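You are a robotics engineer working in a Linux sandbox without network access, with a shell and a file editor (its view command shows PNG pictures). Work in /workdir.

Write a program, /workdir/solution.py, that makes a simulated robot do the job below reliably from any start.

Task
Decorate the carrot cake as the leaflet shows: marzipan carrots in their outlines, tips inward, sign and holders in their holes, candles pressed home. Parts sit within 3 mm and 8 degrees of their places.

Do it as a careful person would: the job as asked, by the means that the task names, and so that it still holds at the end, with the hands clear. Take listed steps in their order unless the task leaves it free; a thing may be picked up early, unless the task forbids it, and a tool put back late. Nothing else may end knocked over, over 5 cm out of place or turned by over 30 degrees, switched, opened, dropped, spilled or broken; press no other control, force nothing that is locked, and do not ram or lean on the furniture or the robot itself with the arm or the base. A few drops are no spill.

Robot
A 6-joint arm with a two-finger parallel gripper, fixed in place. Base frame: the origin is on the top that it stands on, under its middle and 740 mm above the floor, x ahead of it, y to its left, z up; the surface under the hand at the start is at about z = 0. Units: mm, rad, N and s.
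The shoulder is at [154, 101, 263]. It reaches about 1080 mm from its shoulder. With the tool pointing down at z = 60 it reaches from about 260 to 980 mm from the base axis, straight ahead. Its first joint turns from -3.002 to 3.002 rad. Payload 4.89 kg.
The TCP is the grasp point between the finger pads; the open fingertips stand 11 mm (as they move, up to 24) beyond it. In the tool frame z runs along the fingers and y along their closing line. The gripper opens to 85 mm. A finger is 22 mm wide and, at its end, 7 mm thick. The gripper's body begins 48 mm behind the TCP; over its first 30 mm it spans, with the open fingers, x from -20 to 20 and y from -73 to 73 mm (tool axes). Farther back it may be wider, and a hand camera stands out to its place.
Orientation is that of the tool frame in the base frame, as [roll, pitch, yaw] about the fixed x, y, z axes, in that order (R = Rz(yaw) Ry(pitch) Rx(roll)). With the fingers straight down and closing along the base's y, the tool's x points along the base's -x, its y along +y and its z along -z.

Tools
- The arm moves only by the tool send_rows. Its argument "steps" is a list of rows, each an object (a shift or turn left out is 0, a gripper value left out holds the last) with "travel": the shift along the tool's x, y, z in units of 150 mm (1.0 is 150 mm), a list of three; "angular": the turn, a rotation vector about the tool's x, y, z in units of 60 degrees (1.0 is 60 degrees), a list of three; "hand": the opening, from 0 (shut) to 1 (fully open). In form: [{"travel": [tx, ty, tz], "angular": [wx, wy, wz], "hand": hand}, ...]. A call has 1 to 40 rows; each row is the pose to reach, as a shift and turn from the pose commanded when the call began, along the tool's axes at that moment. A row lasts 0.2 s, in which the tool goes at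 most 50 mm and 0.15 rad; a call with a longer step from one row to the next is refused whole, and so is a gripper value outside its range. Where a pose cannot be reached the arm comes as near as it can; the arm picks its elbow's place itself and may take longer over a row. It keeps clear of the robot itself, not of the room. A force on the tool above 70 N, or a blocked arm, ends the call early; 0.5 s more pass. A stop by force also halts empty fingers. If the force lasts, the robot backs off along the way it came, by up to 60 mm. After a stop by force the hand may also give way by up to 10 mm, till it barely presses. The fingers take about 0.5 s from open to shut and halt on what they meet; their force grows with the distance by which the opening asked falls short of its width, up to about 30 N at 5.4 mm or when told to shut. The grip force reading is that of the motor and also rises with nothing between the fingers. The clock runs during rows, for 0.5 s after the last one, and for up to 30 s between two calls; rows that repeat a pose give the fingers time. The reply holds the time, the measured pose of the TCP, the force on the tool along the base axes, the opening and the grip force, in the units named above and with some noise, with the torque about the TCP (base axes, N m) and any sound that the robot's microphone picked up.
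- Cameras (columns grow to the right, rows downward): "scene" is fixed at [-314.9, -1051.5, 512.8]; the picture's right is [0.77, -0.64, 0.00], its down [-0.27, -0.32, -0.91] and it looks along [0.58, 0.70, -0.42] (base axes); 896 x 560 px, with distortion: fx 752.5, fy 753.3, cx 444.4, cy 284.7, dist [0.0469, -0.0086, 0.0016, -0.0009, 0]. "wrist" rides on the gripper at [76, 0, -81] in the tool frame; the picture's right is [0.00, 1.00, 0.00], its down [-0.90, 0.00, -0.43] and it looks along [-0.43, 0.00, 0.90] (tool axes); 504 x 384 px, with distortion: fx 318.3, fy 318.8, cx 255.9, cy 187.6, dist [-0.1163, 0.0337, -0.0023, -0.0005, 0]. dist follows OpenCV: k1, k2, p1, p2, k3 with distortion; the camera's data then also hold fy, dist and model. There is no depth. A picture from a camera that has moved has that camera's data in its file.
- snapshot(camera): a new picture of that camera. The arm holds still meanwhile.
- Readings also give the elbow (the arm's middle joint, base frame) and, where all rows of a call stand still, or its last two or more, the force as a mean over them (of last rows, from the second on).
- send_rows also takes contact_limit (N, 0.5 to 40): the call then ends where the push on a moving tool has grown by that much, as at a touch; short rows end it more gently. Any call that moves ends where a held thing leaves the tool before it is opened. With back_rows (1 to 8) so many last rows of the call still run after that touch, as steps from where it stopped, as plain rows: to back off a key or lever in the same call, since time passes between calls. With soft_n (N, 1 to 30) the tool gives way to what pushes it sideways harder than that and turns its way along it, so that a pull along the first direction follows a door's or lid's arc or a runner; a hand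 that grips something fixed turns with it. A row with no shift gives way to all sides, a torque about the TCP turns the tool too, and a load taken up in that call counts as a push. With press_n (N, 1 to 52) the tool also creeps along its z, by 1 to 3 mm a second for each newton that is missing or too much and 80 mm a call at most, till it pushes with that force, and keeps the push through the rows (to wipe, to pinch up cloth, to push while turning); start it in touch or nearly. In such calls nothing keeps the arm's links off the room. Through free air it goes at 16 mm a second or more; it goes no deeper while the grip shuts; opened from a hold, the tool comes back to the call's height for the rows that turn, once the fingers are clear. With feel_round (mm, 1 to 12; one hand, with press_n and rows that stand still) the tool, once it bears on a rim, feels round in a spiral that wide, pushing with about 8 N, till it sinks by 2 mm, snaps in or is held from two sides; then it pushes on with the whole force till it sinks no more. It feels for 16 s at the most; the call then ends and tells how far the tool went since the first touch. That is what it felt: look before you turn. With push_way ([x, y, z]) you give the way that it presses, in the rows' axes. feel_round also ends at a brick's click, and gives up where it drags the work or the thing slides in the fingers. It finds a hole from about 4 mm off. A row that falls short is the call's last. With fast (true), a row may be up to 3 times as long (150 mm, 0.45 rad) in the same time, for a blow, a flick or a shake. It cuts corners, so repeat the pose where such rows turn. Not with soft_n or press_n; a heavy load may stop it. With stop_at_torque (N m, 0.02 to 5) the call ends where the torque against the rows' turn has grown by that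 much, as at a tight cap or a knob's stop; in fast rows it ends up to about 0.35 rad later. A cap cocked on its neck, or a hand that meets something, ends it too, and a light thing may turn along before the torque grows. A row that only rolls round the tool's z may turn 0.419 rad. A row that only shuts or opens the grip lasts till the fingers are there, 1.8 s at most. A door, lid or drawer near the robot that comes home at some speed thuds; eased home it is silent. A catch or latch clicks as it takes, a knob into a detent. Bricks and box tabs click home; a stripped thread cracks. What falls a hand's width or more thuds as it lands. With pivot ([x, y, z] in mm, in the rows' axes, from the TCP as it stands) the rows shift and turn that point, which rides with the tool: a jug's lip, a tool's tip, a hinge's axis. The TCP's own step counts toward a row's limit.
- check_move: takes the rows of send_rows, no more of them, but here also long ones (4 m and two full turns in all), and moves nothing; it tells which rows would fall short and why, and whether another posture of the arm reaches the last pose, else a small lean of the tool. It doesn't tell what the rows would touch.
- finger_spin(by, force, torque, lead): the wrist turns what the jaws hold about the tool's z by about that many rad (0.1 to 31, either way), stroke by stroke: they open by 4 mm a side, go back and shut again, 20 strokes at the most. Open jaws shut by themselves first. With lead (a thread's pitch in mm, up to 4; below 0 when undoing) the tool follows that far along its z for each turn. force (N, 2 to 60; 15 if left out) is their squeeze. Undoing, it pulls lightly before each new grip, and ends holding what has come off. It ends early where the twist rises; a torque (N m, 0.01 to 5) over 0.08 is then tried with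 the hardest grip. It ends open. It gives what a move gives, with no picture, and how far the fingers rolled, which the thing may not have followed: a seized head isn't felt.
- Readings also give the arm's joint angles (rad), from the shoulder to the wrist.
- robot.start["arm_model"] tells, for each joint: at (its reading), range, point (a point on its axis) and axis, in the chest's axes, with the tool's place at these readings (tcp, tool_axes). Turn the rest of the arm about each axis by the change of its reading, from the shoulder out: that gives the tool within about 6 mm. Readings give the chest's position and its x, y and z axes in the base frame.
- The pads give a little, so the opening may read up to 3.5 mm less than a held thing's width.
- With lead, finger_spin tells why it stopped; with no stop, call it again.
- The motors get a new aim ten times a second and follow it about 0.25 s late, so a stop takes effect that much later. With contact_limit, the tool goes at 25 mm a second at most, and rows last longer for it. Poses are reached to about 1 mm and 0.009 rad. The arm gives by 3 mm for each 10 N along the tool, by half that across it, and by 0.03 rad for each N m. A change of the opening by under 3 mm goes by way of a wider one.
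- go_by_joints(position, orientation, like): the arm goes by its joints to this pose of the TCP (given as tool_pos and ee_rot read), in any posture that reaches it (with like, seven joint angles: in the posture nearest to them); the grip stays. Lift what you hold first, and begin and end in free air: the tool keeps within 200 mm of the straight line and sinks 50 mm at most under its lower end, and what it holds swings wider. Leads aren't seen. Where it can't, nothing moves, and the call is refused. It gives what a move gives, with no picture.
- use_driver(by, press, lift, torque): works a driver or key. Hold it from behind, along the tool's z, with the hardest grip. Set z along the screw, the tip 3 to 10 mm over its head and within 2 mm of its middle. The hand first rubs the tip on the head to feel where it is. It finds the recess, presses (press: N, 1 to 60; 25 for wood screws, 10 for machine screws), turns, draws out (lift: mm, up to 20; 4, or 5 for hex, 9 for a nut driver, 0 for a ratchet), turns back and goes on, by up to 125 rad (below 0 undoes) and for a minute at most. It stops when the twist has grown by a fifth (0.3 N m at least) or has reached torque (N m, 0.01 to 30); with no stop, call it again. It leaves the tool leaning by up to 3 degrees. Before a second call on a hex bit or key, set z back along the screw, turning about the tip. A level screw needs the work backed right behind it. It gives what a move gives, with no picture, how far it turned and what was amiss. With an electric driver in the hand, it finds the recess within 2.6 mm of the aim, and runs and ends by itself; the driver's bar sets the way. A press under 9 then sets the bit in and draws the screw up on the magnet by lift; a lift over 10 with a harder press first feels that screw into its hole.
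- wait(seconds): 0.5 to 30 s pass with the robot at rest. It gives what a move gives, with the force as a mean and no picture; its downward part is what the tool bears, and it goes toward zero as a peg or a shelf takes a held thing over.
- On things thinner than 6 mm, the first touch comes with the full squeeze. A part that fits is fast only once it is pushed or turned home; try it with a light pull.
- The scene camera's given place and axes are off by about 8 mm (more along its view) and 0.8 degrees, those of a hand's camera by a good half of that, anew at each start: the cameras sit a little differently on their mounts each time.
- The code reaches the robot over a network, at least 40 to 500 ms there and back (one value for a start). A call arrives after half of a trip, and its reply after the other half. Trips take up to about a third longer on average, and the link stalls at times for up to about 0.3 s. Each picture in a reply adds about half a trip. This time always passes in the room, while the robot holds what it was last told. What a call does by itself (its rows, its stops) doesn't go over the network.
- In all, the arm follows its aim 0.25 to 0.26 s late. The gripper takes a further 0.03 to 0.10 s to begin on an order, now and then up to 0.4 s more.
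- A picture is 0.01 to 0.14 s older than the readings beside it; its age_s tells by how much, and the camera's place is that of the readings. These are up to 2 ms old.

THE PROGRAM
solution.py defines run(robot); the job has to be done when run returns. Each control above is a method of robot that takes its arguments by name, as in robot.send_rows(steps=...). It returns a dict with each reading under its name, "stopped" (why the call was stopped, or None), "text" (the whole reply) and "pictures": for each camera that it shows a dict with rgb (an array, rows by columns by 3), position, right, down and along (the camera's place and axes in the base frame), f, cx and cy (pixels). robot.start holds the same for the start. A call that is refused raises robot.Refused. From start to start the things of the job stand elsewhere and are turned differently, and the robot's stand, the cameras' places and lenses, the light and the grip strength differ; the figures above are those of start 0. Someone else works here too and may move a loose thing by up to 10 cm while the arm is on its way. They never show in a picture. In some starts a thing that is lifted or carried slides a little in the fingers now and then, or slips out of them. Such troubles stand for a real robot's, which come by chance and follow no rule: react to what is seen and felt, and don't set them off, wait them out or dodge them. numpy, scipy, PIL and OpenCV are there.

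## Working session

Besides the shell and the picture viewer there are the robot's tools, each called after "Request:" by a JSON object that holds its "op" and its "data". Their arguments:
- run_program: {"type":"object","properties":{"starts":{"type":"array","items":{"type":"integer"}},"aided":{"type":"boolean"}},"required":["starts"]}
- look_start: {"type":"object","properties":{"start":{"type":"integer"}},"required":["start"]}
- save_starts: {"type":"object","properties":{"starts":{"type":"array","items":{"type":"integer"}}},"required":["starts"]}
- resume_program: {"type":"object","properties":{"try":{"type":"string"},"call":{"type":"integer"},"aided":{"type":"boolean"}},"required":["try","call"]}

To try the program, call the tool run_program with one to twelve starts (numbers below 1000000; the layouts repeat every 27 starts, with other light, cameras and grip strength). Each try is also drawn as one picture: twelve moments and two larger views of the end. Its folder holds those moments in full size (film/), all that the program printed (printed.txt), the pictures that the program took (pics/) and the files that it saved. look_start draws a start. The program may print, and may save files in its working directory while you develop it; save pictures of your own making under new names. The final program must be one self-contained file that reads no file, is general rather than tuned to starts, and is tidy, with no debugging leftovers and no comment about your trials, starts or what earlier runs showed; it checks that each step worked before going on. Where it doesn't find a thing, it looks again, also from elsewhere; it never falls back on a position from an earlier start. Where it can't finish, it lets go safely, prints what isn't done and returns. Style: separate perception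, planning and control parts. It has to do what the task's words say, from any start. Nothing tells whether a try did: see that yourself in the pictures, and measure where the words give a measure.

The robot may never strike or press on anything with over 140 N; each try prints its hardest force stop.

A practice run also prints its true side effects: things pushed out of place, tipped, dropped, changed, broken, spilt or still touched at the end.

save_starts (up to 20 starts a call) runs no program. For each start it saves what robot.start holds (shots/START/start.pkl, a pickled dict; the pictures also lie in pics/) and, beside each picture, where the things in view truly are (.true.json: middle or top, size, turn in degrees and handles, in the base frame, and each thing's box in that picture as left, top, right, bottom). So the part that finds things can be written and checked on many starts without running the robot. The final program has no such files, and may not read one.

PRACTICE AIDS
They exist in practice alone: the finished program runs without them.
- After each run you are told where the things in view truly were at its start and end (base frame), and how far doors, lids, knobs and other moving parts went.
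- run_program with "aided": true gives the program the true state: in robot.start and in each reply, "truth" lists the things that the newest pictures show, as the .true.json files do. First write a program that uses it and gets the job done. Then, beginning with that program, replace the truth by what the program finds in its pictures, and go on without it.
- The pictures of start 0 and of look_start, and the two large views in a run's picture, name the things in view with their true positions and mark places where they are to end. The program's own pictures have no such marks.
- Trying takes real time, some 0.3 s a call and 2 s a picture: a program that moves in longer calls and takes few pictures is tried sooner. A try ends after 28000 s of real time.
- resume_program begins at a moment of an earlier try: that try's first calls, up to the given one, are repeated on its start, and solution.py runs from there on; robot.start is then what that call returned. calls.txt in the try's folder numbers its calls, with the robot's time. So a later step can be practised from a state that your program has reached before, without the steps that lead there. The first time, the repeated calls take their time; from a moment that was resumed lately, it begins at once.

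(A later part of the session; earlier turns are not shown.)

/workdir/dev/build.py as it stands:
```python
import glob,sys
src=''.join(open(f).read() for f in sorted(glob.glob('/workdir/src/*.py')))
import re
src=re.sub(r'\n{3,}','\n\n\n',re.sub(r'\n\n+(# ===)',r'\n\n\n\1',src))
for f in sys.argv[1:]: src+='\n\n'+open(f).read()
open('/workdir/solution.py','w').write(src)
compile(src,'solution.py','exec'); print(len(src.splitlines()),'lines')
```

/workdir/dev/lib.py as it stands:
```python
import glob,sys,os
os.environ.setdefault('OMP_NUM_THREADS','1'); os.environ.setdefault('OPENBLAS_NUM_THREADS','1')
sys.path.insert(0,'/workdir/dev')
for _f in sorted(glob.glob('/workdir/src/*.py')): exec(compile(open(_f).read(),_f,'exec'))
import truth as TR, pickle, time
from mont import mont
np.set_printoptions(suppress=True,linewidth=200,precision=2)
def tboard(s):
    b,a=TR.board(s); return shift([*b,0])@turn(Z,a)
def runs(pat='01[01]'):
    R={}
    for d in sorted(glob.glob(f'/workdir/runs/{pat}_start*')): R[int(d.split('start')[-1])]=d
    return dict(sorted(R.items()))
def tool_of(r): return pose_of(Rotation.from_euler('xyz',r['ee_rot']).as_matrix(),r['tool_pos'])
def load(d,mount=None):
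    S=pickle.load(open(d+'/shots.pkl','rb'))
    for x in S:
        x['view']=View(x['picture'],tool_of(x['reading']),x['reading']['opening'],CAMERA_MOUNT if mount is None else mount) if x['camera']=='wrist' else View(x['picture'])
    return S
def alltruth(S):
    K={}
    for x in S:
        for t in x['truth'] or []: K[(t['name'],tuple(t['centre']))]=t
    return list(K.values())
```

View /workdir/pics/b.png

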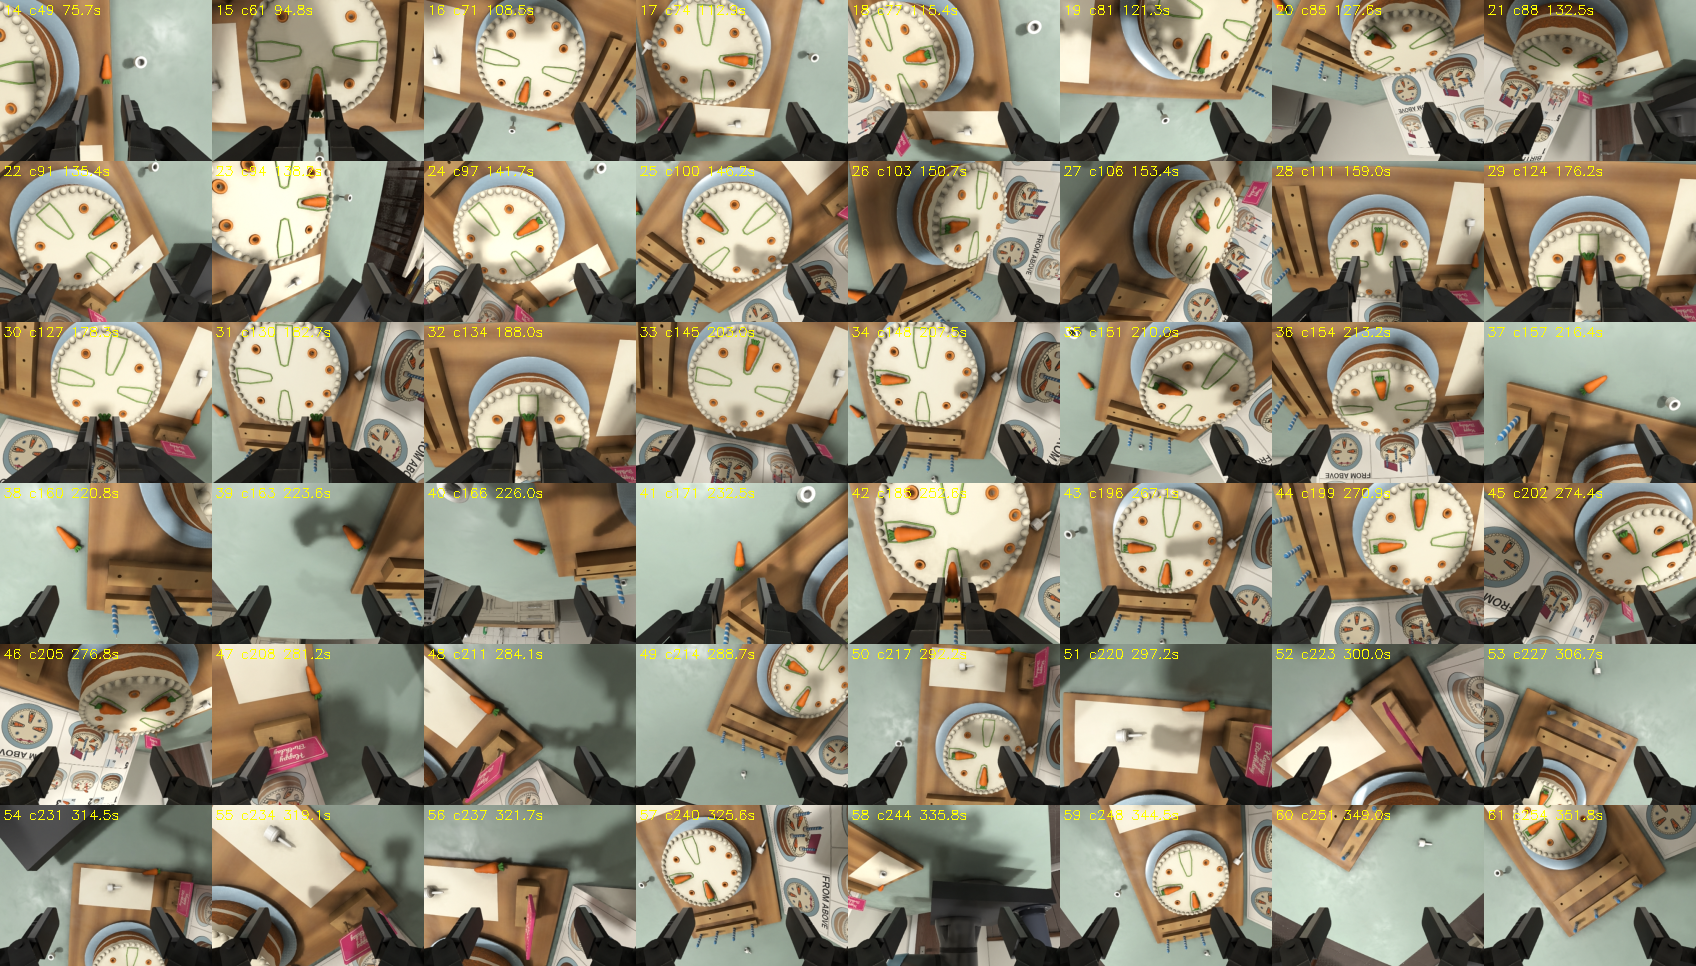

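View /workdir/pics/a.png

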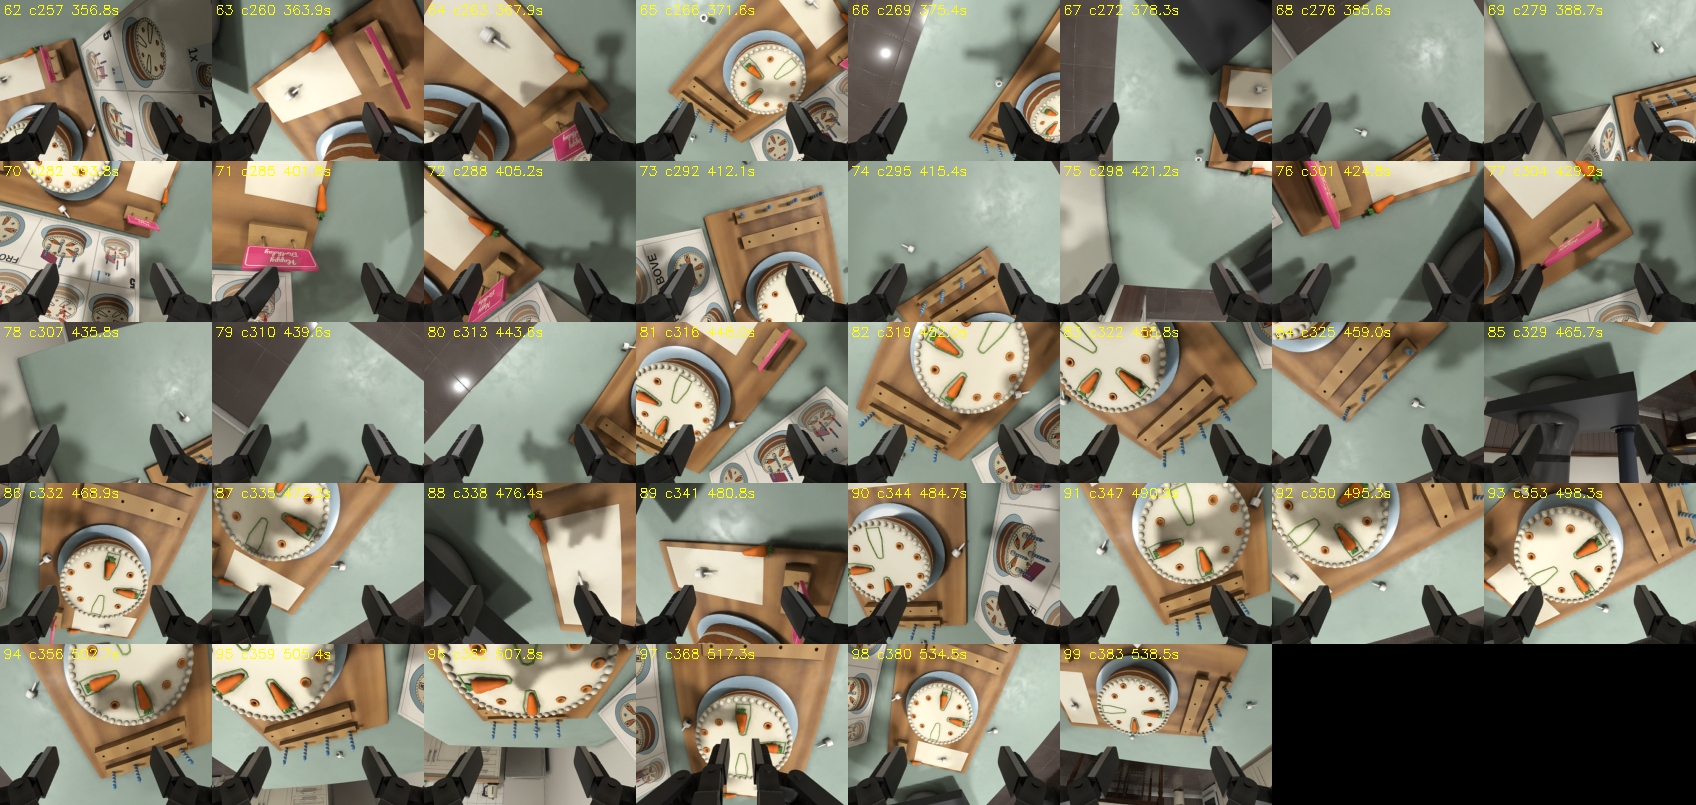

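```bash
cd /workdir && cat src/24_parts.py; cat dev/rec.py; cat dev/t_exam.py | head -50
```

```text
def silhouette(view, kind, pose, spacing=2.5):
    """Points round a thing's outline in a view, with their outward normals and their pieces' numbers."""
    hulls, found = [], []
    for _, points in kind.pieces:
        pixels = view.project(carry(pose, points))
        ring = cv2.convexHull(pixels.astype(np.float32), returnPoints=False)[:, 0]
        ring = np.r_[ring, ring[0]]
        edges = np.diff(pixels[ring], axis=0)
        run = np.r_[0, np.cumsum(np.linalg.norm(edges, axis=1))]
        count = int(np.clip(run[-1] / spacing, 6, 90))
        stops = (np.arange(count) + 0.5) * run[-1] / count
        edge = np.clip(np.searchsorted(run, stops) - 1, 0, len(edges) - 1)
        share = ((stops - run[edge]) / np.maximum(np.diff(run)[edge], 1e-9))[:, None]
        outward = unit(edges)[:, ::-1] * [1, -1]
        hulls.append((outward, dot(outward, pixels[ring[:-1]])))
        found.append(((1 - share) * points[ring[edge]] + share * points[ring[edge + 1]], outward[edge]))
    points, normals = map(np.concatenate, zip(*found))
    piece = np.repeat(np.arange(len(found)), [len(some) for some, _ in found])
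    beyond, outer = view.project(carry(pose, points)) + normals, np.ones(len(points), bool)
    for number, (outward, offsets) in enumerate(hulls):
        outer &= (piece == number) | ((beyond @ outward.T - offsets).max(axis=1) > 0.5)
    return points[outer], normals[outer], piece[outer]


def edge_marks(view, kind, pose, reach, world=None):
    """Where a thing's outline shows, up to `reach` px from where it should, and how well each point fits."""
    points, normals, piece = silhouette(view, kind, pose)
    placed = carry(pose, points)
    pixels = view.project(placed)
    seen = view.read(view.clear, pixels) > 0.9
    if world is not None:
        seen &= world.in_sight(view.eye, placed + 0.7 * Z, world.near(kind, pose[:3, 3], 20)[:1])
    points, normals, piece, pixels = points[seen], normals[seen], piece[seen], pixels[seen]
    if not len(points):
        return Marks(view, points, pixels, normals), np.zeros(0)
    steps = np.arange(-reach - 3, reach + 3.1, 0.5)
    lines = pixels[:, None] + normals[:, None] * steps[:, None]
    rgb, own = view.read(view.rgb, lines), np.zeros(lines.shape[:2])
    colours = np.array([colour for colour, _ in kind.pieces])[piece]
    for colour in set(colours):
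        own[colours == colour] = view.read(view.colour(colour), lines[colours == colour])
    own = ndimage.uniform_filter1d(own, 5, axis=1)
    drop = np.clip(own[:, 2:-10] - own[:, 10:-2], 0, 1)
    change = np.linalg.norm(rgb[:, 8:-4] - rgb[:, 4:-8], axis=-1) / (rgb[:, 6:-6].mean(axis=-1) + 30)
    strength, offsets = np.sqrt(change) * (drop + 0.15), steps[6:-6]
    best = (strength * np.exp(-0.5 * (offsets / (1.5 * reach)) ** 2)).argmax(axis=1)
    near = np.abs(np.arange(len(offsets)) - best[:, None]) <= 3
    peak = np.maximum(change - 0.6 * (change * near).max(axis=1, keepdims=True), 0) * near
    offset = peak @ offsets / np.maximum(peak.sum(axis=1), 1e-9)
    rows = np.arange(len(best))
    certainty = ramp(change[rows, best], 0.02, 0.1) * (0.25 + 0.75 * ramp(drop[rows, best], 0.05, 0.45))
    marks = Marks(view, points, pixels + normals * offset[:, None], normals, certainty)
    return marks, certainty * np.exp(-0.5 * (offset / 0.8) ** 2)


def agreement(views, kind, pose, world=None):
    """How well each point of a thing's outline that is in sight fits the views, from 0 to 1."""
    return np.concatenate([edge_marks(view, kind, pose, 2, world)[1] for view in views])


def fit_part(views, kind, belief, world=None, reaches=(4, 3, 2, 1.5, 1)):
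    """The pose near a believed one at which a thing's outline fits the views, and its score from 0 to 1."""
    pose = belief.pose
    for reach in reaches:
        found = [edge_marks(view, kind, pose, max(reach * view.scale(pose[:3, 3]), 1.5), world)[0] for view in views]
        pose = adjust(pose, [marks for marks in found if len(marks.points)], belief, 0.4 * reach)
    fits = agreement(views, kind, pose, world)
    return pose, fits.sum() / max(len(fits), 25)


def peaks(view, kind, world):
    """Rays through the middles of patches that have a kind's colour and lie in the work area, off the leaflet."""
    scale = view.focal[0] / max(view.eye[2] - 20, 100)
    patch = cv2.GaussianBlur(view.colour(kind.colour) * view.clear, (0, 0), 3.5 * scale)
    size = 2 * int(7 * scale) + 1
    highest = patch == cv2.dilate(patch, np.ones((size, size), np.uint8))
    rows, columns = np.nonzero(highest & (patch > 0.22) & (patch > cv2.blur(patch, (4 * size, 4 * size)) + 0.13))
    if not len(rows):
        return np.zeros((0, 3))
    pixels = np.c_[columns, rows][np.argsort(-patch[rows, columns])]
    spots, eye = (carry(inverse(world.board), points) for points in (view.on_level(pixels, 10), view.eye))
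    printed = LEAFLET.distance(np.linspace(spots, eye, 40)).min(axis=0) < -7
    return view.rays(pixels)[within(spots[:, :2], *WORK_AREA) & ~printed]


def guesses(views, kind, world, eye, ray):
    """For each way of lying, the pose on a ray that covers most of the kind's colours."""
    line = eye + ray * ((np.arange(min(eye[2] - 40, 130), 0, -1.5) - eye[2]) / min(ray[2], -0.2))[:, None]
    above = line[:, 2] - world.ground(line)
    cores = [(colour, 0.5 * (points + points.mean(axis=0))[::3]) for colour, points in kind.pieces]
    spins = turn(Z, np.arange(24) * 15 * DEG)
    for rest in kind.rests + kind.leans:
        height = kind.height(rest[2, :3])
        reached = np.flatnonzero(above < height)
        if not len(reached) or above[reached[0]] < height - 12:
            continue
        poses = (shift(line[reached[0]]) @ spins @ rest)[:, None] @ shift(kind.middles)
        poses = poses.reshape(-1, 4, 4)
        cover = np.mean([view.read(view.colour(colour), view.project(carry(poses, core))).mean(axis=1)
                         for view in views for colour, core in cores], axis=0)
        if cover.max() > 0.3:
            yield poses[cover.argmax()]


@dataclass
class Bearing(Belief):
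    """A belief that also holds that a thing bears on some solids: with both its halves, if both are near them."""

    halves: list = ()
    solids: list = ()

    def rows(self, pose):
        rows = [super().rows(pose)]
        gaps = [clearance(self.solids, carry(pose, half)[:, None], 9) for half in self.halves]
        for half, some in zip(self.halves, gaps):
            if some.min() < max(min(map(min, gaps)), 0) + 3:
                point = half[some.argmin()]
                normal = unit(clearance(self.solids, carry(pose, point + 0.1 * np.eye(3))[:, None], 10) - some.min())
                rows.append((np.r_[normal, np.cross(point, normal)][None] / 0.4, [some.min() / 0.4]))
        return tuple(map(np.concatenate, zip(*rows)))


def settled(views, kind, pose, score, world):
    """A fit made to agree with how things lie: bearing on something, and in a level rest if nearly so."""
    solids = [solid for solid in world.fixtures() if solid.distance(pose[:3, 3]) < 70]
    if abs(clearance(solids, carry(pose, kind.shell), 9)) > 6:
        return pose, score
    belief = Bearing(pose, [3, 3, 3, 0.2, 0.2, 0.2], halves=kind.halves, solids=solids)
    pose, score = fit_part(views, kind, belief, world, (1.5, 1))
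    for rest in kind.rests:
        up = pose[:3, :3] @ rest[2, :3]
        if kind.round and abs(rest[2, 2]) < 0.5:
            up = unit(np.cross(pose[:3, 2], np.cross(Z, pose[:3, 2])))
        tilt = angle_between(up, Z)
        flat = pose_of(turn(unit(np.cross(up, Z)), tilt)[:3, :3] @ pose[:3, :3], pose[:3, 3])
        flat[2, 3] = world.ground(pose[:3, 3]) + kind.height(rest[2, :3])
        near = tilt < (14 if kind.round else 25) * DEG and abs(flat[2, 3] - pose[2, 3]) < 3
        if near and clearance(solids, carry(flat, kind.points), 1) > -1.5:
            flat, flat_score = fit_part(views, kind, Belief(flat, [3, 3, 0.6, 0.003, 0.003, 0.2]), world, (1.5, 1))
            if flat_score > score - 0.15:
                pose, score = flat, flat_score + 0.035 * (rest is kind.rests[0])
    return shift(-clearance(solids, carry(pose, kind.shell), 3) * Z) @ pose, score


def right_way_up(views, pose, world):
    """The best of a carrot's fits all round its axis, about which its outline changes little."""
    rolls = pose @ turn(unit([1, 0, CARROT_TAPER]), np.arange(6) * 60 * DEG)
    fits = [fit_part(views, CARROT, Belief(rolled, [2, 2, 2, 0.15, 0.15, 0.15]), world, (2, 1.5)) for rolled in rolls]
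    return max((settled(views, CARROT, *fit, world) for fit in fits), key=lambda fit: fit[1])[0]


def stick_shown(view, pose, ends):
    """How plainly a thin stick stands out from what is on both sides of it."""
    points = carry(pose, np.linspace(*ends, 8))
    across = normals_in(view, points, unit(points[-1] - points[0])) * view.scale(points[0])
    pixels = view.project(points) + across * np.arange(-4, 4.1, 0.5)[:, None, None]
    rgb = view.read(view.rgb, pixels)
    middle, sides = rgb[5:-5], np.stack([rgb[:-10], rgb[10:]])
    ridge = np.linalg.norm(middle - sides, axis=-1).min(axis=0) / (sides.mean(axis=(0, -1)) + 30)
    return np.mean(np.minimum(ridge, 0.4) * view.read(view.clear, pixels).min(axis=0), axis=1).max()


def lettering_shown(view, pose):
    """How well a view bears out that the sign's lettering is on its -x face, from -1 to 1."""
    facing = unit(view.eye - pose[:3, 3]) @ pose[:3, 0]
    pixels = view.project(carry(pose, grid([2 * np.sign(facing)], np.arange(-20, 20), np.arange(-12, 12))))
    red, green = view.read(view.rgb, pixels).reshape(40, 24, 3)[..., :2].transpose(2, 0, 1)
    detail = np.abs(green - cv2.GaussianBlur(green, (0, 0), 2)).mean() / (red.mean() + 10)
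    return -facing * (2 * ramp(detail, 0.015, 0.05) - 1) * view.read(view.clear, pixels).min()


def right_way_round(views, kind, pose):
    """Of the poses in which a thing has the same outline, the one that its sticks and lettering bear out."""
    def evidence(option):
        sticks = sum(stick_shown(view, option, ends) for view in views for ends in kind.sticks)
        return sticks + sum(lettering_shown(view, option) for view in views if kind is SIGN)

    options = [pose, *(pose @ flip for flip in kind.flips)]
    return max((option for option in options if option[2, 2] > -0.9 or not kind.flips), key=evidence)


SLIDES = grid(np.arange(-9, 9.1, 0.75), np.arange(-9, 9.1, 1.5), np.arange(-20, 21, 2.5) * DEG)
FINE_SLIDES = grid(np.arange(-10, 10.1, 0.5), np.arange(-10, 10.1, 0.5), np.arange(-21, 21.1, 0.75) * DEG)


def contrast(view, pixels, normals):
    """How much the colour changes across some pixels, for its brightness."""
    inside, outside = view.read(view.rgb, pixels - 1.5 * normals), view.read(view.rgb, pixels + 1.5 * normals)
    return np.linalg.norm(inside - outside, axis=-1) / ((inside + outside).mean(axis=-1) / 2 + 30)


def ends_shown(view, kind, held, options):
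    """How well a view shows the ends of a held thing, for each of some poses near the believed one."""
    points, normals, _ = silhouette(view, kind, view.tool @ held, 1.5)
    ends = (np.abs(normals[:, 1]) > 0.4) & (np.abs(carry(held, points)[:, 1]) < view.opening / 2 + 0.5)
    if not ends.any():
        return np.zeros(len(options))
    pixels, normals = view.project(carry(view.tool @ options, points[ends])), normals[ends]
    edges = ramp(contrast(view, pixels, normals), 0.03, 0.35)
    if kind is not HOLDER:
        own = cv2.dilate(view.colour(kind.colour), np.ones((7, 3)))
        edges *= (0.4 + 0.6 * view.read(own, pixels - 5 * normals)) * (1 - view.read(own, pixels + 6 * normals))
    return edges.mean(axis=1)


def corners_shown(view, held, options):
    """The same for the sign seen edge on: its pink ends at two corners, and changes its shade at the nearest one."""
    points = grid([0], [-35, 35], [-18, 18])
    placed = carry(view.tool @ held, points)
    rows, nearest = view.project(placed)[:, 1], np.linalg.norm(placed - view.eye, axis=1).argmin()
    pixels = view.project(carry(view.tool @ options, points[[rows.argmin(), rows.argmax(), nearest]]))
    pink = cv2.GaussianBlur(ramp(view.colour("pink"), 0.03, 0.2), (0, 0), 1.2)
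    normals = np.array([[0, -1], [0, 1], [0, 1]])
    pixels = np.minimum(pixels, view.size - 1)
    behind, beyond = view.read(pink, pixels - 2.6 * normals), view.read(pink, pixels + 1.4 * normals)
    ends = np.maximum(behind - beyond, 0)[:, :2].sum(axis=1)
    crease = np.tanh(contrast(view, pixels, normals) / 0.25) * view.read(pink, pixels - 4 * normals) * beyond
    return (ends + crease[:, 2]) / 2


def held_as_seen(view, kind, held):
    """A held thing's pose in the tool's frame: as believed, unless a view shows that it has slid between the pads."""
    edge_on = kind is SIGN and abs(held[1, 0]) > 0.9
    if kind is SIGN and not edge_on and abs(unit(carry(inverse(view.tool @ held), view.eye))[0]) < 0.4:
        return held     # seen at such a slant, its face mirrors what is beyond it
    slides, pivot = FINE_SLIDES if edge_on else SLIDES, shift((fingertip(view.opening) - 6) * Z)
    options = shift(slides[:, :2] @ [X, Z]) @ pivot @ turn(Y, slides[:, 2]) @ inverse(pivot) @ held
    sizes = np.linalg.norm(slides / [3.5, 3.5, 9 * DEG], axis=1)
    scores = corners_shown(view, held, options) if edge_on else ends_shown(view, kind, held, options)
    scores -= 0.03 * sizes ** 2
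    lead = scores.max() - scores[sizes < 0.55].max()
    return options[scores.argmax()] if lead > (0.15 if kind is HOLDER else 0.08) else held


def ring_shown(view, cake, hole):
    """The share of the ring round a hole in the cake that a view shows."""
    pixels = view.project(carry(cake, hole + lathe((3.5, 0.5), (5, 0.5))))
    return view.read(view.colour("ring") * view.clear, pixels).mean()


def colour_shown(view, kind, pose):
    """The share of a thing's upper end that a view shows in its colour."""
    end = kind.shell[kind.shell[:, 2] > kind.shell[:, 2].max() - 25] * [0.5, 0.5, 1]
    return view.read(view.colour(kind.colour) * view.clear, view.project(carry(pose, end))).mean()


def upright_frame(kind, pose):
    """The pose of a round thing with its y axis level, if it lies; any other pose as it is."""
    return frame_along(pose[:3, 2], pose[:3, 3]) if kind.round and abs(pose[2, 2]) < 0.95 else pose


def nearest_spin(kind, pose, earlier):
    """The pose of a round thing turned about its axis as it was earlier; any other pose as it is."""
    relative = inverse(pose) @ earlier
    return pose @ turn(Z, kind.round * np.arctan2(relative[1, 0] - relative[0, 1], relative[0, 0] + relative[1, 1]))


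def spot_parts(views, kind, world, near=None, reach=np.inf):
    """Loose things of a kind that some views show, as poses and scores, best first."""
    found = [fit_part(views, kind, Belief(pose, [2, 2, 3, 0.06, 0.06, 0.06]), world, (6, 4, 2.5, 1.5, 1))
             for pose in world.sockets(kind) if near is None or gap(pose[:3, 3], near) < reach]
    found = [(pose, score + 0.2) for pose, score in found if score > 0.3]
    for view in views:
        for ray in peaks(view, kind, world):
            if near is not None and np.linalg.norm(np.cross(near - view.eye, ray)) > reach:
                continue
            line = view.eye + ray * np.arange(60, 600, 2.0)[:, None]
            if any(score > 0.55 and clearance(kind.solids, carry(inverse(pose), line), 2) < 1
                   for pose, score in found):
                continue
            fits = [fit_part(views, kind, Belief(guess, [4, 4, 3, 0.25, 0.25, 0.25]), None, (4, 2.5, 1.5))
                    for guess in guesses(views, kind, world, view.eye, ray)]
            fits = [fit_part(views, kind, Belief(pose, [3, 3, 3, 0.2, 0.2, 0.2]), world, (1.5, 1))
                    for pose, score in sorted(fits, key=lambda fit: -fit[1])[:3] if score > 0.25]
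            fits = [settled(views, kind, *fit, world) for fit in fits]
            fits = [fit for fit in fits if abs(clearance(world.fixtures(), carry(fit[0], kind.points), 9)) < 4]
            if fits:
                found.append(max(fits, key=lambda fit: fit[1]))
    distinct = []
    for pose, score in sorted(found, key=lambda fit: -fit[1]):
        if all(gap(pose[:3, 3], other[:3, 3]) > 11 for other, _ in distinct):
            distinct.append((right_way_round(views, kind, pose), score))
    return distinct
import pickle,time,traceback,builtins
np.set_printoptions(suppress=True,linewidth=200,precision=1)
_f=open('log.txt','w')
def log(*a): _f.write(' '.join(map(str,a))+'\n'); _f.flush()
def print(*a): log('PRINT',*a); (str(a[0]).startswith(('Stopped','The cake')) and builtins.print(*a))
STOP_AT=None; MAX_REAL=6000; MAX_SHOTS=360; MAX_CPU=900
class Abort(Exception): pass
class Rec:
    """records calls"""
    def __init__(s,r): s.r=r; s.start=r.start; s.Refused=r.Refused; s.last=r.start; s.shots=[]; s.tag=''; s.truth=r.start.get('truth'); s.n=0; s.t0=time.time(); s.job=None
    def guard(s):
        if time.time()-s.t0>MAX_REAL or len(s.shots)>MAX_SHOTS or time.process_time()>MAX_CPU: raise Abort('too long')
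    def _note(s,name,L,extra=''):
        s.guard()
        s.last=L; s.n+=1
        more=[l for l in L['text'].split('\n') if l.split(':')[0] not in('clock','tool_pos','ee_rot','force','ft_torque','opening','grasp_force','joint angles','elbow','chest position','chest axes',"joints allow a turn about the tool's z of")]
        log(f"   #{s.n} t={L['clock']}",name,extra,L['tool_pos'],np.degrees(L['ee_rot']).round(),'F',L['force'],'o',L['opening'],L['grasp_force'],('STOP '+str(L['stopped'])) if L['stopped'] else '',more or '')
        return L
    def send_rows(s,steps,**k): return s._note('rows',s.r.send_rows(steps=steps,**k),f'{len(steps)} {k or ""}')
    def go_by_joints(s,**k):
        try: r=s._note('joints',s.r.go_by_joints(**k),str(np.degrees(k['like'])))
        except s.Refused as e: log('JOINTS REFUSED',e,np.degrees(k['like'])); raise
        log('JOINTS',np.degrees(r['joint angles'])); return r
    def wait(s,**k): return s._note('wait',s.r.wait(**k))
    def check_move(s,**k):
        r=s.r.check_move(**k); s.n+=1
        if 'fall short' in r['text']: log(f'   #{s.n} check REFUSED',r['text'][:200])
        return r
    def snapshot(s,camera):
        s.guard()
        r=s.r.snapshot(camera=camera); s.truth=r.get('truth'); s.n+=1; w=s.job.world; pk=lambda p:p and (p.kind.name,p.pose.copy(),p.seat,p.sure)
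        tag=[f.name for f in traceback.extract_stack() if f.name in('_find_board','_find_cake','_calibrate','search','examine','confirm','track_cake','inspect','seat','set_down','pinch')]
        s.shots.append(dict(tag='/'.join(tag),n=s.n,camera=camera,picture=r['pictures'][camera],truth=s.truth,reading={k:v for k,v in s.last.items() if k not in('pictures','truth')},
            board=w.board,cake=w.cake,parts=[pk(p) for p in w.parts],held=pk(w.held),mount=s.job.scout.mount,cast=s.job.scout.cast))
        log(f'   #{s.n} snap',len(s.shots)-1,camera,s.shots[-1]['tag']); return r
    def save(s):
        for x in s.shots: x['picture']=dict(x['picture'],rgb=cv2.imencode('.jpg',x['picture']['rgb'],[cv2.IMWRITE_JPEG_QUALITY,98,cv2.IMWRITE_JPEG_SAMPLING_FACTOR,cv2.IMWRITE_JPEG_SAMPLING_FACTOR_444])[1])
        pickle.dump(s.shots,open('shots.pkl','wb')); log('real',round(time.time()-s.t0),'cpu',round(time.process_time()),'shots',len(s.shots),'clock',s.last['clock'])
NAMES={'carrot':('marzipan carrot',[-5,0,0]),'holder':('candle holder',[0,0,-9.5]),'sign':('birthday sign',[0,0,-20]),'candle':('birthday candle',[0,0,0])}
def vs_truth(kind,pose):
    if not R.truth: return ''
    name,mid=NAMES[kind.name]; c=carry(pose,mid); T=[t for t in R.truth if t['name']==name]
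    if not T: return 'truth none'
    t=min(T,key=lambda t:gap(t['centre'],c)); return f"err {c-t['centre']} ttilt {t['tilt']} tyaw {t['yaw']}"
def desc(kind,pose):
    ax=pose[:3,2 if kind.round else 0]
    return f"{kind.name} {pose[:3,3]} tilt {np.degrees(angle_between(pose[:3,2],Z)):.0f} {('textup' if pose[2,0]<-0.5 else 'textdown' if pose[2,0]>0.5 else '') if kind is SIGN else ''} yaw {np.degrees(np.arctan2(ax[1],ax[0])):.0f} {vs_truth(kind,pose)}"
def delta(a,b): E=inverse(a)@b; return f"{E[:3,3]} {np.degrees(rotation_vector(E))}"
def lean(T): return '%d%s'%(np.degrees(angle_between(T[:3,2],-Z)),'^' if T[2,0]>0.1 else 'v' if T[2,0]<-0.1 else '')
def wrap(cls,name,after=None,before=None):
    f=getattr(cls,name)
    def g(self,*a,**k):
        if before: before(self,*a,**k)
        r=f(self,*a,**k)
        if after: after(self,r,*a,**k)
        return r
    setattr(cls,name,g)
def _bear(s,r,*a):
    log('BEARINGS mount',delta(CAMERA_MOUNT,s.mount),'cake',s.world.cake[:3,3],np.degrees(rotation_vector(s.world.cake)),'board',s.world.board[:2,3],[t for t in R.truth or [] if 'cake' in t['name']][:1] and [(t['centre'],t['yaw']) for t in R.truth if 'cake' in t['name']])
wrap(Scout,'get_bearings',_bear)
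wrap(Scout,'examine',lambda s,r,p:log('EXAMINE',desc(p.kind,p.pose) if r else f'{p.kind.name} {p.position} GONE'))
wrap(Scout,'confirm',lambda s,r,p,v:log('CONFIRM',desc(p.kind,p.pose)))
wrap(Scout,'cake_stayed',lambda s,r,v:r or log('CAKE NOT CONFIRMED'))
wrap(World,'move_cake',before=lambda s,p:log('CAKE',delta(s.cake,p)))
def _take(s,r,part,pick,views):
    g=pick.grip; c=carry(pick.held,g.frame[:3,3]); sk=np.degrees(np.linalg.norm(rotation_vector(pick.grasp@pick.held)))
    if r: log('TOOK',part.kind.name,'grip',part.kind.grips.index(g),f'o{pick.opening:.0f}>{s.arm.opening:.1f}',lean(s.arm.pose),f'pad({c[0]:.0f},{fingertip(g.width)-c[2]:.0f})',f'skew{sk:.0f}'*int(sk>1),'bench'*int(pick.put.seat<0))
    else: log('NOWAY')
wrap(Hands,'pinch',after=_take)
wrap(Hands,'shove',after=lambda s,r,part,sh:log('SHOVE',r,sh.way,lean(sh.start)))
wrap(Hands,'_hover',lambda s,r,g:log('HOVER',r.seat,'d%.0f'%r.drop,lean(s.arm.pose),'pt%.0f'%np.degrees(angle_between(r.pose[:3,2],Z))))
wrap(Hands,'_lower',lambda s,r,put,probe:log('LOWERED',r,probe if np.any(probe) else '',s.arm.heard))
def _inp(s,r,part,pose,score,views): log('  SEATED' if r else 'DOUBT',part.kind.name,part.seat,'%.2f'%score,delta(s.world.cake@part.kind.seats[part.seat],nearest_spin(part.kind,pose,s.world.cake)),vs_truth(part.kind,pose))
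wrap(Scout,'_in_place',_inp)
wrap(Hands,'press',before=lambda s,seat:log('PRESS',seat))
def _adv(s,part,views):
    kind=part.kind
    log('ADVANCE',kind.name,'cpu',round(time.process_time()),'clock',R.last['clock'])
    if kind.name==STOP_AT: raise Abort('stop at')
wrap(Job,'_advance',before=_adv)
wrap(Scout,'find',before=lambda s,k,latest=False:log('FIND','!'*latest))
_run=run; _init=Job.__init__
def _ji(s,r): R.job=s; _init(s,r)
Job.__init__=_ji
def run(robot):
    global R
    R=Rec(robot)
    try: _run(R)
    except Abort as a: log('ABORT',a); builtins.print('ABORT',a)
    except Exception: log(traceback.format_exc()); builtins.print('CRASHED')
    if R.job.world.cake is not None: log('FINALCAKE',R.job.world.cake.round(4).tolist())
    R.save()
from lib import *
KK={k.name:k for k in LEAFLET_ORDER}; NAMES={'carrot':('marzipan carrot',[-5,0,0]),'holder':('candle holder',[0,0,-9.5])}
def shots(run):
    S=pickle.load(open(f'runs/{run}/shots.pkl','rb'))
    for x in S:
        if x['picture']['rgb'].ndim<3: x['picture']['rgb']=cv2.imdecode(x['picture']['rgb'],1)
        if x['camera']=='wrist':
            x['view']=View(x['picture'],tool_of(x['reading']),x['reading']['opening'],x['mount'])
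            if x['cast'] is not None: x['view'].cast=x['cast']
    return S
def world_of(x): return World(x['board'],x['cake'],[Part(KK[n],p,s,u) for n,p,s,u in x['parts']])
if __name__=='__main__':
  for run in sys.argv[1:]:
    S=shots(run); seen=set(); i=0; out=[]
    while i<len(S)-1:
        a,b=S[i],S[i+1]
        if not(a['tag'].endswith('examine') and b['tag'].endswith('examine')): i+=1; continue
        i+=2; V=[a['view'],b['view']]; w=world_of(b)
        for kn,(tn,mid) in NAMES.items():
          for t in b['truth']:
            c=np.array(t['centre']); key=(tuple(c),t['tilt'])
            if t['name']!=tn or key in seen or c[2]>40 or max(abs(gap(v.eye,c)-190) for v in V)>14 or max(np.abs(v.project(c)-v.centre).max() for v in V)>110: continue
            seen.add(key); K=KK[kn]; F=spot_parts(V,K,w,c,40)
            if not F: out.append(f"{kn[0]} t{t['tilt']} NONE"); continue
            p,sc=min(F,key=lambda f:gap(carry(f[0],mid),c)); e=carry(p,mid)-c; tilt=np.degrees(angle_between(p[:3,2],Z))
            if abs(e).max()>1 or abs(tilt-t['tilt'])>4 or t['tilt'] not in(0,1,90,92,180): out.append(f"{kn[0]} t{t['tilt']}>{tilt:.0f} {sc:.2f} ({e[0]:.1f},{e[1]:.1f},{e[2]:.1f})")
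    print(run,len(seen),' | '.join(out),flush=True)
```

```bash
cd /workdir && cat src/15_things.py src/22_find.py; ./py dev/build.py dev/rec.py
```

```text
# ======================================================================================
# Shapes: the board and the cake
# ======================================================================================

# The board's frame lies on the table under its middle, x toward the leaflet and y toward the paper.
BOARD_HALF = np.array([150.0, 235.0])
BOARD_TOP = 10.0
PAPER = np.array([[-131.0, 135.0], [49.0, 225.0]])
RACK_HOLES_X = (-105, -50, 5, 60)
CANDLE_RACK_Y = -210
SIGN_STAND = np.array([97.0, 180.0])
WORK_AREA = np.array([[-360.0, -490.0], [320.0, 450.0]])
BARE_TABLE = np.array([[-350.0, -450.0], [175.0, 430.0]])
LEAFLET = Solid.box(shift([163, 0, 0]) @ turn(Y, 27 * DEG), [0, -226, 0], [200, 218, 300])
CLUTTER_HEIGHT = 105.0


def furniture(board):
    """The board, its racks, the leaflet and the room behind it."""
    return [Solid.box(board, [*-BOARD_HALF, -20], [*BOARD_HALF, BOARD_TOP]),
            Solid.box(board, [-121, -165, 0], [76, -135, 31]),
            Solid.box(board, [-121, -225, 0], [76, -195, 22]),
            Solid.box(board, [82, 145, 0], [112, 215, 26]),
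            LEAFLET.moved(board),
            Solid.box(board, [355, -1500, 0], [600, 1500, 1500]),
            Solid.box(board, [135, -1500, 620], [600, 1500, 1500])]


# The cake's frame lies on its axis, level with the middle of its rings, x toward the sign's holes.
RING_LEVEL = 68.8
RING_RADIUS = 6.5
ICING_LEVEL = -0.8
OUTLINE_LEVEL = -0.3
HOLDER_HOLES = np.array([[38.18, 38.18, 0], [38.18, -38.18, 0], [-38.18, -38.18, 0], [-38.18, 38.18, 0]])
SIGN_HOLES = np.array([[64.0, 18, 0], [64.0, -18, 0]])
RINGS = np.concatenate([HOLDER_HOLES, SIGN_HOLES])
OUTLINE_HEADINGS = (90 * DEG, 180 * DEG, 270 * DEG)
OUTLINE = np.array([[18, 0], [20, 5], [52, 11.2], [70, 10.5], [70, -10.5], [52, -11.2], [20, -5]])
CAKE_SOLIDS = [Solid.cylinder(np.eye(4), 105, -RING_LEVEL, -54),
               Solid.cylinder(np.eye(4), 82, -RING_LEVEL, ICING_LEVEL),
               Solid.cylinder(np.eye(4), 4.5, ICING_LEVEL, 4.5, ring=77.5),
               *(Solid.cylinder(shift(ring), RING_RADIUS, ICING_LEVEL, 1) for ring in RINGS)]
TABLE = Solid.box(np.eye(4), [-2000, -2000, -100], [2000, 2000, 0])


class Plan:
    """Colour evidence from some views, laid out on a level plane."""

    def __init__(self, views, colours, middle, reach, cell):
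        self.cell, steps = cell, np.arange(-reach, reach + cell / 2, cell)
        self.points = middle + np.stack(np.broadcast_arrays(steps[None], steps[:, None], 0), axis=-1)
        total, count = 0, 0
        for view in views:
            pixels = view.project(self.points)
            layers = np.stack([view.clear * view.colour(name) for name in colours] + [view.clear], axis=-1)
            values = view.read(layers, pixels)
            total, count = total + values[..., :-1], count + values[..., -1:]
        self.evidence = (total / np.maximum(count, 1)).astype(np.float32)

    def match(self, pattern, radius, turns):
        """The pose at which a pattern (points -> weights of the colours) fits best, and its score."""
        half = int(radius / self.cell)
        steps = np.arange(-half, half + 1) * self.cell
        flat = np.stack(np.meshgrid(steps, steps), axis=-1)
        best = (-np.inf, None)
        for angle in np.arange(turns) * 2 * np.pi / turns:
            weights = pattern(flat @ turn(Z, angle)[:2, :2]).astype(np.float32)
            scores = cv2.matchTemplate(self.evidence, weights, cv2.TM_CCORR) / np.maximum(weights, 0).sum()
            _, score, _, (column, row) = cv2.minMaxLoc(scores)
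            if score > best[0]:
                best = (score, shift(self.points[row + half, column + half]) @ turn(Z, angle))
        return best[1], best[0]


def board_pattern(points):
    """Weights of wood, table and cream round the board's middle."""
    board, paper = within(points, -BOARD_HALF, BOARD_HALF), within(points, *PAPER)
    border = within(points, -BOARD_HALF - 50, BOARD_HALF + 50) & ~board
    leaflet = border & within(points, [BOARD_HALF[0], -200], [np.inf, 200])
    areas = np.stack([board & ~paper, paper, border & ~leaflet, leaflet], axis=-1)
    return areas @ np.array([[1, -1, 0], [-1, -1, 1], [-1, 0.3, 0], [-0.5, -0.5, 0.5]])


def find_board(views):
    """The board's rough pose, or None."""
    plan = Plan(views, ("wood", "table", "cream"), np.array([300, 0, BOARD_TOP]), 1050, 5.0)
    pose, score = plan.match(board_pattern, 350, 120)
    return shift([0, 0, -BOARD_TOP]) @ pose if score > 0.25 else None


def border_marks(view, world, reach):
    """Where the wood ends at the board's edge and at the paper, sought up to `reach` mm to either side."""
    marks, steps = [], np.linspace(-reach - 2, reach + 2, 41)
    for (low, high), sense, step_down in (((-BOARD_HALF, BOARD_HALF), 1, BOARD_TOP), (PAPER, -1, 0)):
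        points, directions = along_polygon(corners([*low, BOARD_TOP], [*high, BOARD_TOP])[[0, 4, 6, 2]], 10)
        outward = sense * np.cross(directions, Z)
        points[:, 2] -= step_down * (dot(carry(inverse(world.board), view.eye) - points, outward) > 0)
        pixels = view.project(carry(world.board, points[:, None] + outward[:, None] * steps[:, None]))
        wood = view.read(view.colour("wood"), pixels)
        fall = np.minimum(wood[:, :-8], wood[:, 2:-6]) - np.maximum(wood[:, 6:-2], wood[:, 8:])
        fall = np.maximum(fall - 0.5, 0) * (view.read(view.clear, pixels).min(axis=1, keepdims=True) > 0.5)
        fall *= np.abs(np.arange(fall.shape[1]) - fall.argmax(axis=1)[:, None]) < 4
        found = points + outward * (fall @ steps[4:-4] / np.maximum(fall.sum(axis=1), 1e-6))[:, None]
        placed = carry(world.board, points)
        seen = (fall.sum(axis=1) > 0) & world.in_sight(view.eye, placed + Z)
        normals = normals_in(view, placed, directions @ world.board[:3, :3].T)
        marks.append(Marks(view, points[seen], view.project(carry(world.board, found))[seen], normals[seen]))
    return [some for some in marks if len(some.points)]


def fit_board(views, world):
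    """The board's pose near the believed one, and the count of marks that bear it out."""
    belief, trial = Belief(world.board, [15, 15, 0.01, 1e-5, 1e-5, 0.03]), World(world.board, world.cake)
    for reach in (60, 40, 25, 12, 6, 4):
        marks = [some for view in views for some in border_marks(view, trial, reach)]
        trial.board = adjust(trial.board, marks, belief, reach / 5)
    return trial.board, sum(np.sum(np.abs(some.misfit(trial.board)) < 3) for some in marks)


def colour_cast(views, board=None):
    """The tones that white has in these views, as told by the table, which is less red than all round it."""
    points, samples = grid(np.arange(-200, 1000, 8), np.arange(-900, 600, 8), [0]), []
    if board is not None:
        local = carry(inverse(board), points)[:, :2]
        points = points[within(local, *BARE_TABLE) & ~within(local, -BOARD_HALF - 40, BOARD_HALF + 40)]
    for view in views:
        pixels = view.project(points)
        light, red, blue = (view.read(tone, pixels) for tone in view.tones)
        samples.append(np.c_[red, blue][(view.read(view.clear, pixels) > 0.9) & (light > 60) & (light < 245)])
    samples = np.concatenate(samples)
    if len(samples) < 50:
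        return views[0].cast
    return np.median(samples[samples[:, 0] < np.percentile(samples[:, 0], 20) + 0.05], axis=0) - TABLE_TONES


def outline_points(spacing):
    """Points on the three outlines in the cake's frame, and the lines' directions there."""
    points, directions = along_polygon(np.c_[OUTLINE, np.full(len(OUTLINE), OUTLINE_LEVEL)], spacing)
    turns = turn(Z, np.array(OUTLINE_HEADINGS))
    return carry(turns, points).reshape(-1, 3), carry(turns, directions).reshape(-1, 3)


def cake_pattern(points):
    """Weights of ring, outline and cream on the cake's top; it may be decorated or bare."""
    ring = KDTree(RINGS[:, :2]).query(points)[0] < RING_RADIUS + 1
    line = KDTree(outline_points(1.0)[0][:, :2]).query(points)[0]
    icing = (np.linalg.norm(points, axis=-1) < 72) & ~ring & (line > 3)
    areas = np.stack([ring, line < 3, icing, icing & (line > 11)], axis=-1)
    return areas @ np.array([[4, 0, 0], [0, 6, 0], [0, -0.6, 0.15], [-0.8, 0, 0]])


def spot_cake(view, near, reach):
    """The rough pose of what looks most like the cake within `reach` of a point, and its score."""
    middle = np.array([*near[:2], BOARD_TOP + RING_LEVEL])
    return Plan([view], ("ring", "outline", "cream"), middle, reach + 80, 2.5).match(cake_pattern, 75, 90)


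def ring_marks(view, cake, free):
    """The middles of those rings that a view shows whole."""
    patch = grid(*[np.arange(-9, 9.1, 0.75)] * 2, [0])
    patch = patch[np.linalg.norm(patch, axis=1) < 9]
    middles = RINGS.copy()
    for _ in range(5):
        pixels = view.project(carry(cake, middles[:, None] + patch))
        weights = view.read(view.colour("ring"), pixels)
        middles += weights @ patch / np.maximum(weights.sum(axis=1, keepdims=True), 1)
    share = weights.mean(axis=1) / (RING_RADIUS / 9) ** 2
    whole = (view.read(free, pixels).min(axis=1) > 0.5) & (share > 0.65) & (share < 1.5)
    return Marks(view, np.repeat(RINGS[whole], 2, axis=0),
                 np.repeat(view.project(carry(cake, middles[whole])), 2, axis=0),
                 np.tile(np.eye(2), (whole.sum(), 1)), weight=3.0)


def outline_marks(view, cake, free, reach):
    """The middle of the outlines' piping, sought up to `reach` mm to either side."""
    points, directions = outline_points(6.0)
    across, steps = np.cross(directions, Z), np.linspace(-reach, reach, 21)
    pixels = view.project(carry(cake, points[:, None] + across[:, None] * steps[:, None]))
    profile = view.read(view.colour("outline"), pixels)
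    weights = np.maximum(profile - 0.5 * profile.max(axis=1, keepdims=True), 0)
    seen = (profile.max(axis=1) > 0.12) & (view.read(free, pixels).min(axis=1) > 0.5)
    seen &= weights[:, [0, -1]].max(axis=1) == 0
    found = points + across * (weights @ steps / np.maximum(weights.sum(axis=1), 1e-6))[:, None]
    normals = normals_in(view, carry(cake, points), directions @ cake[:3, :3].T)
    return Marks(view, points[seen], view.project(carry(cake, found))[seen], normals[seen])


def cake_marks(views, cake, covers, reach):
    """Marks on the cake's top wherever none of the convex shapes in `covers` hides it."""
    marks = []
    for view in views:
        free = view.clear * view.uncovered(covers, 1)
        marks += [ring_marks(view, cake, free), outline_marks(view, cake, free, reach)]
    return [some for some in marks if len(some.points)]


def fit_cake(views, belief, covers=()):
    """The cake's pose near a believed one, and the marks that bear it out."""
    cake = belief.pose
    for reach, tolerance in ((7, 3), (6, 2), (5, 1), (3.5, 0.7), (3, 0.5)):
        marks = cake_marks(views, cake, covers, reach)
        cake = adjust(cake, marks, belief, tolerance)
    return cake, marks


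def support(all_marks, pose):
    """The weighted count of marks that agree with a pose."""
    return sum(marks.weight * np.sum(np.abs(marks.misfit(pose)) < 1) for marks in all_marks)


def cake_alone(view, near):
    """The cake's pose by one close view of its bare top, and the marks; None if it is not there."""
    cake, marks = fit_cake([view], Belief(spot_cake(view, near, 130)[0], [10, 10, 6, 0.1, 0.1, 0.1]))
    return (cake, marks) if support(marks, cake) > 45 else None


def calibrate(views, all_marks, cake):
    """The camera's mount and the cake's pose that bring marks from several views into line."""
    mount = CAMERA_MOUNT
    nominal = Belief(CAMERA_MOUNT, [8, 8, 8, 0.015, 0.015, 0.015])
    for tolerance in (10, 10, 3, 1, 0.5, 0.5, 0.5):
        slopes, misfits = nominal.rows(mount)
        rows = [(np.c_[np.zeros((6, 6)), slopes], misfits)]
        too_high = cake[2, 3] - BOARD_TOP - RING_LEVEL
        if angle_between(cake[:3, 2], Z) < 1.5 * DEG and abs(too_high) < 6:    # it stands flat on the board
            rows.append((np.r_[cake[2, :3], np.zeros(9)][None] / 0.2, [too_high / 0.2]))
        for marks in all_marks:
            misfit = marks.misfit(cake)
            weights = robust_weights(marks, misfit, tolerance)
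            slopes = np.c_[marks.slopes(cake, cake), -marks.slopes(cake, marks.view.camera)]
            rows.append((slopes * weights[:, None], misfit * weights))
        step = solve(rows)
        cake, mount = nudged(cake, step[:6]), nudged(mount, step[6:])
        for view in views:
            view.camera = view.tool @ mount
    return mount, cake
2749 lines
```

Request:
{"op": "run_program", "data": {"starts": [1010], "aided": true}}

```text
start 1010: the program ran to its end; ended at 1928 s after 1370 calls; force stops 0; side effects: none; picture: runs/039_start1010/film.png
truly, at the start (base frame, mm): carrot cake middle [447.0, -218.0, 46.0], turned -45.0 degrees; candle holder middle [284.0, -120.0, 19.0], turned -37.0 degrees; candle holder middle [537.0, -117.0, 18.0], turned 4.0 degrees; candle holder middle [705.0, -452.0, 8.0], turned 75.0 degrees; candle holder middle [317.0, -352.0, 17.0], turned -171.0 degrees; marzipan carrot middle [401.0, -423.0, 7.0], turned 2.0 degrees; marzipan carrot middle [342.0, -313.0, 17.0], turned 133.0 degrees; birthday sign middle [388.0, -22.0, 48.0], turned -45.0 degrees; birthday candle middle [521.0, -441.0, 41.0], turned 135.0 degrees; birthday candle middle [560.0, -402.0, 41.0], turned 135.0 degrees; birthday candle middle [599.0, -363.0, 41.0], turned 135.0 degrees; birthday candle middle [638.0, -324.0, 41.0], turned 135.0 degrees
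truly, at the end (base frame, mm): carrot cake middle [434.0, -225.0, 46.0], turned -42.0 degrees; candle holder middle [264.0, -137.0, 18.0], turned -33.0 degrees; candle holder middle [519.0, -119.0, 18.0], turned 7.0 degrees; candle holder middle [705.0, -452.0, 8.0], turned 75.0 degrees; candle holder middle [275.0, -446.0, 8.0], turned 47.0 degrees; marzipan carrot middle [467.0, -254.0, 86.0], turned -62.0 degrees; marzipan carrot middle [405.0, -258.0, 85.0], turned -134.0 degrees; marzipan carrot middle [289.0, -43.0, 17.0], turned 61.0 degrees; birthday sign middle [361.0, -36.0, 48.0], turned -42.0 degrees; birthday candle middle [520.0, -444.0, 41.0], turned 138.0 degrees; birthday candle middle [557.0, -403.0, 41.0], turned 138.0 degrees; birthday candle middle [593.0, -362.0, 41.0], turned 138.0 degrees; birthday candle middle [630.0, -321.0, 41.0], turned 138.0 degrees; cake board middle [434.0, -225.0, 16.0], turned -42.0 degrees; leaflet middle [640.0, -24.0, 133.0], turned -49.0 degrees
ABORT too long
```

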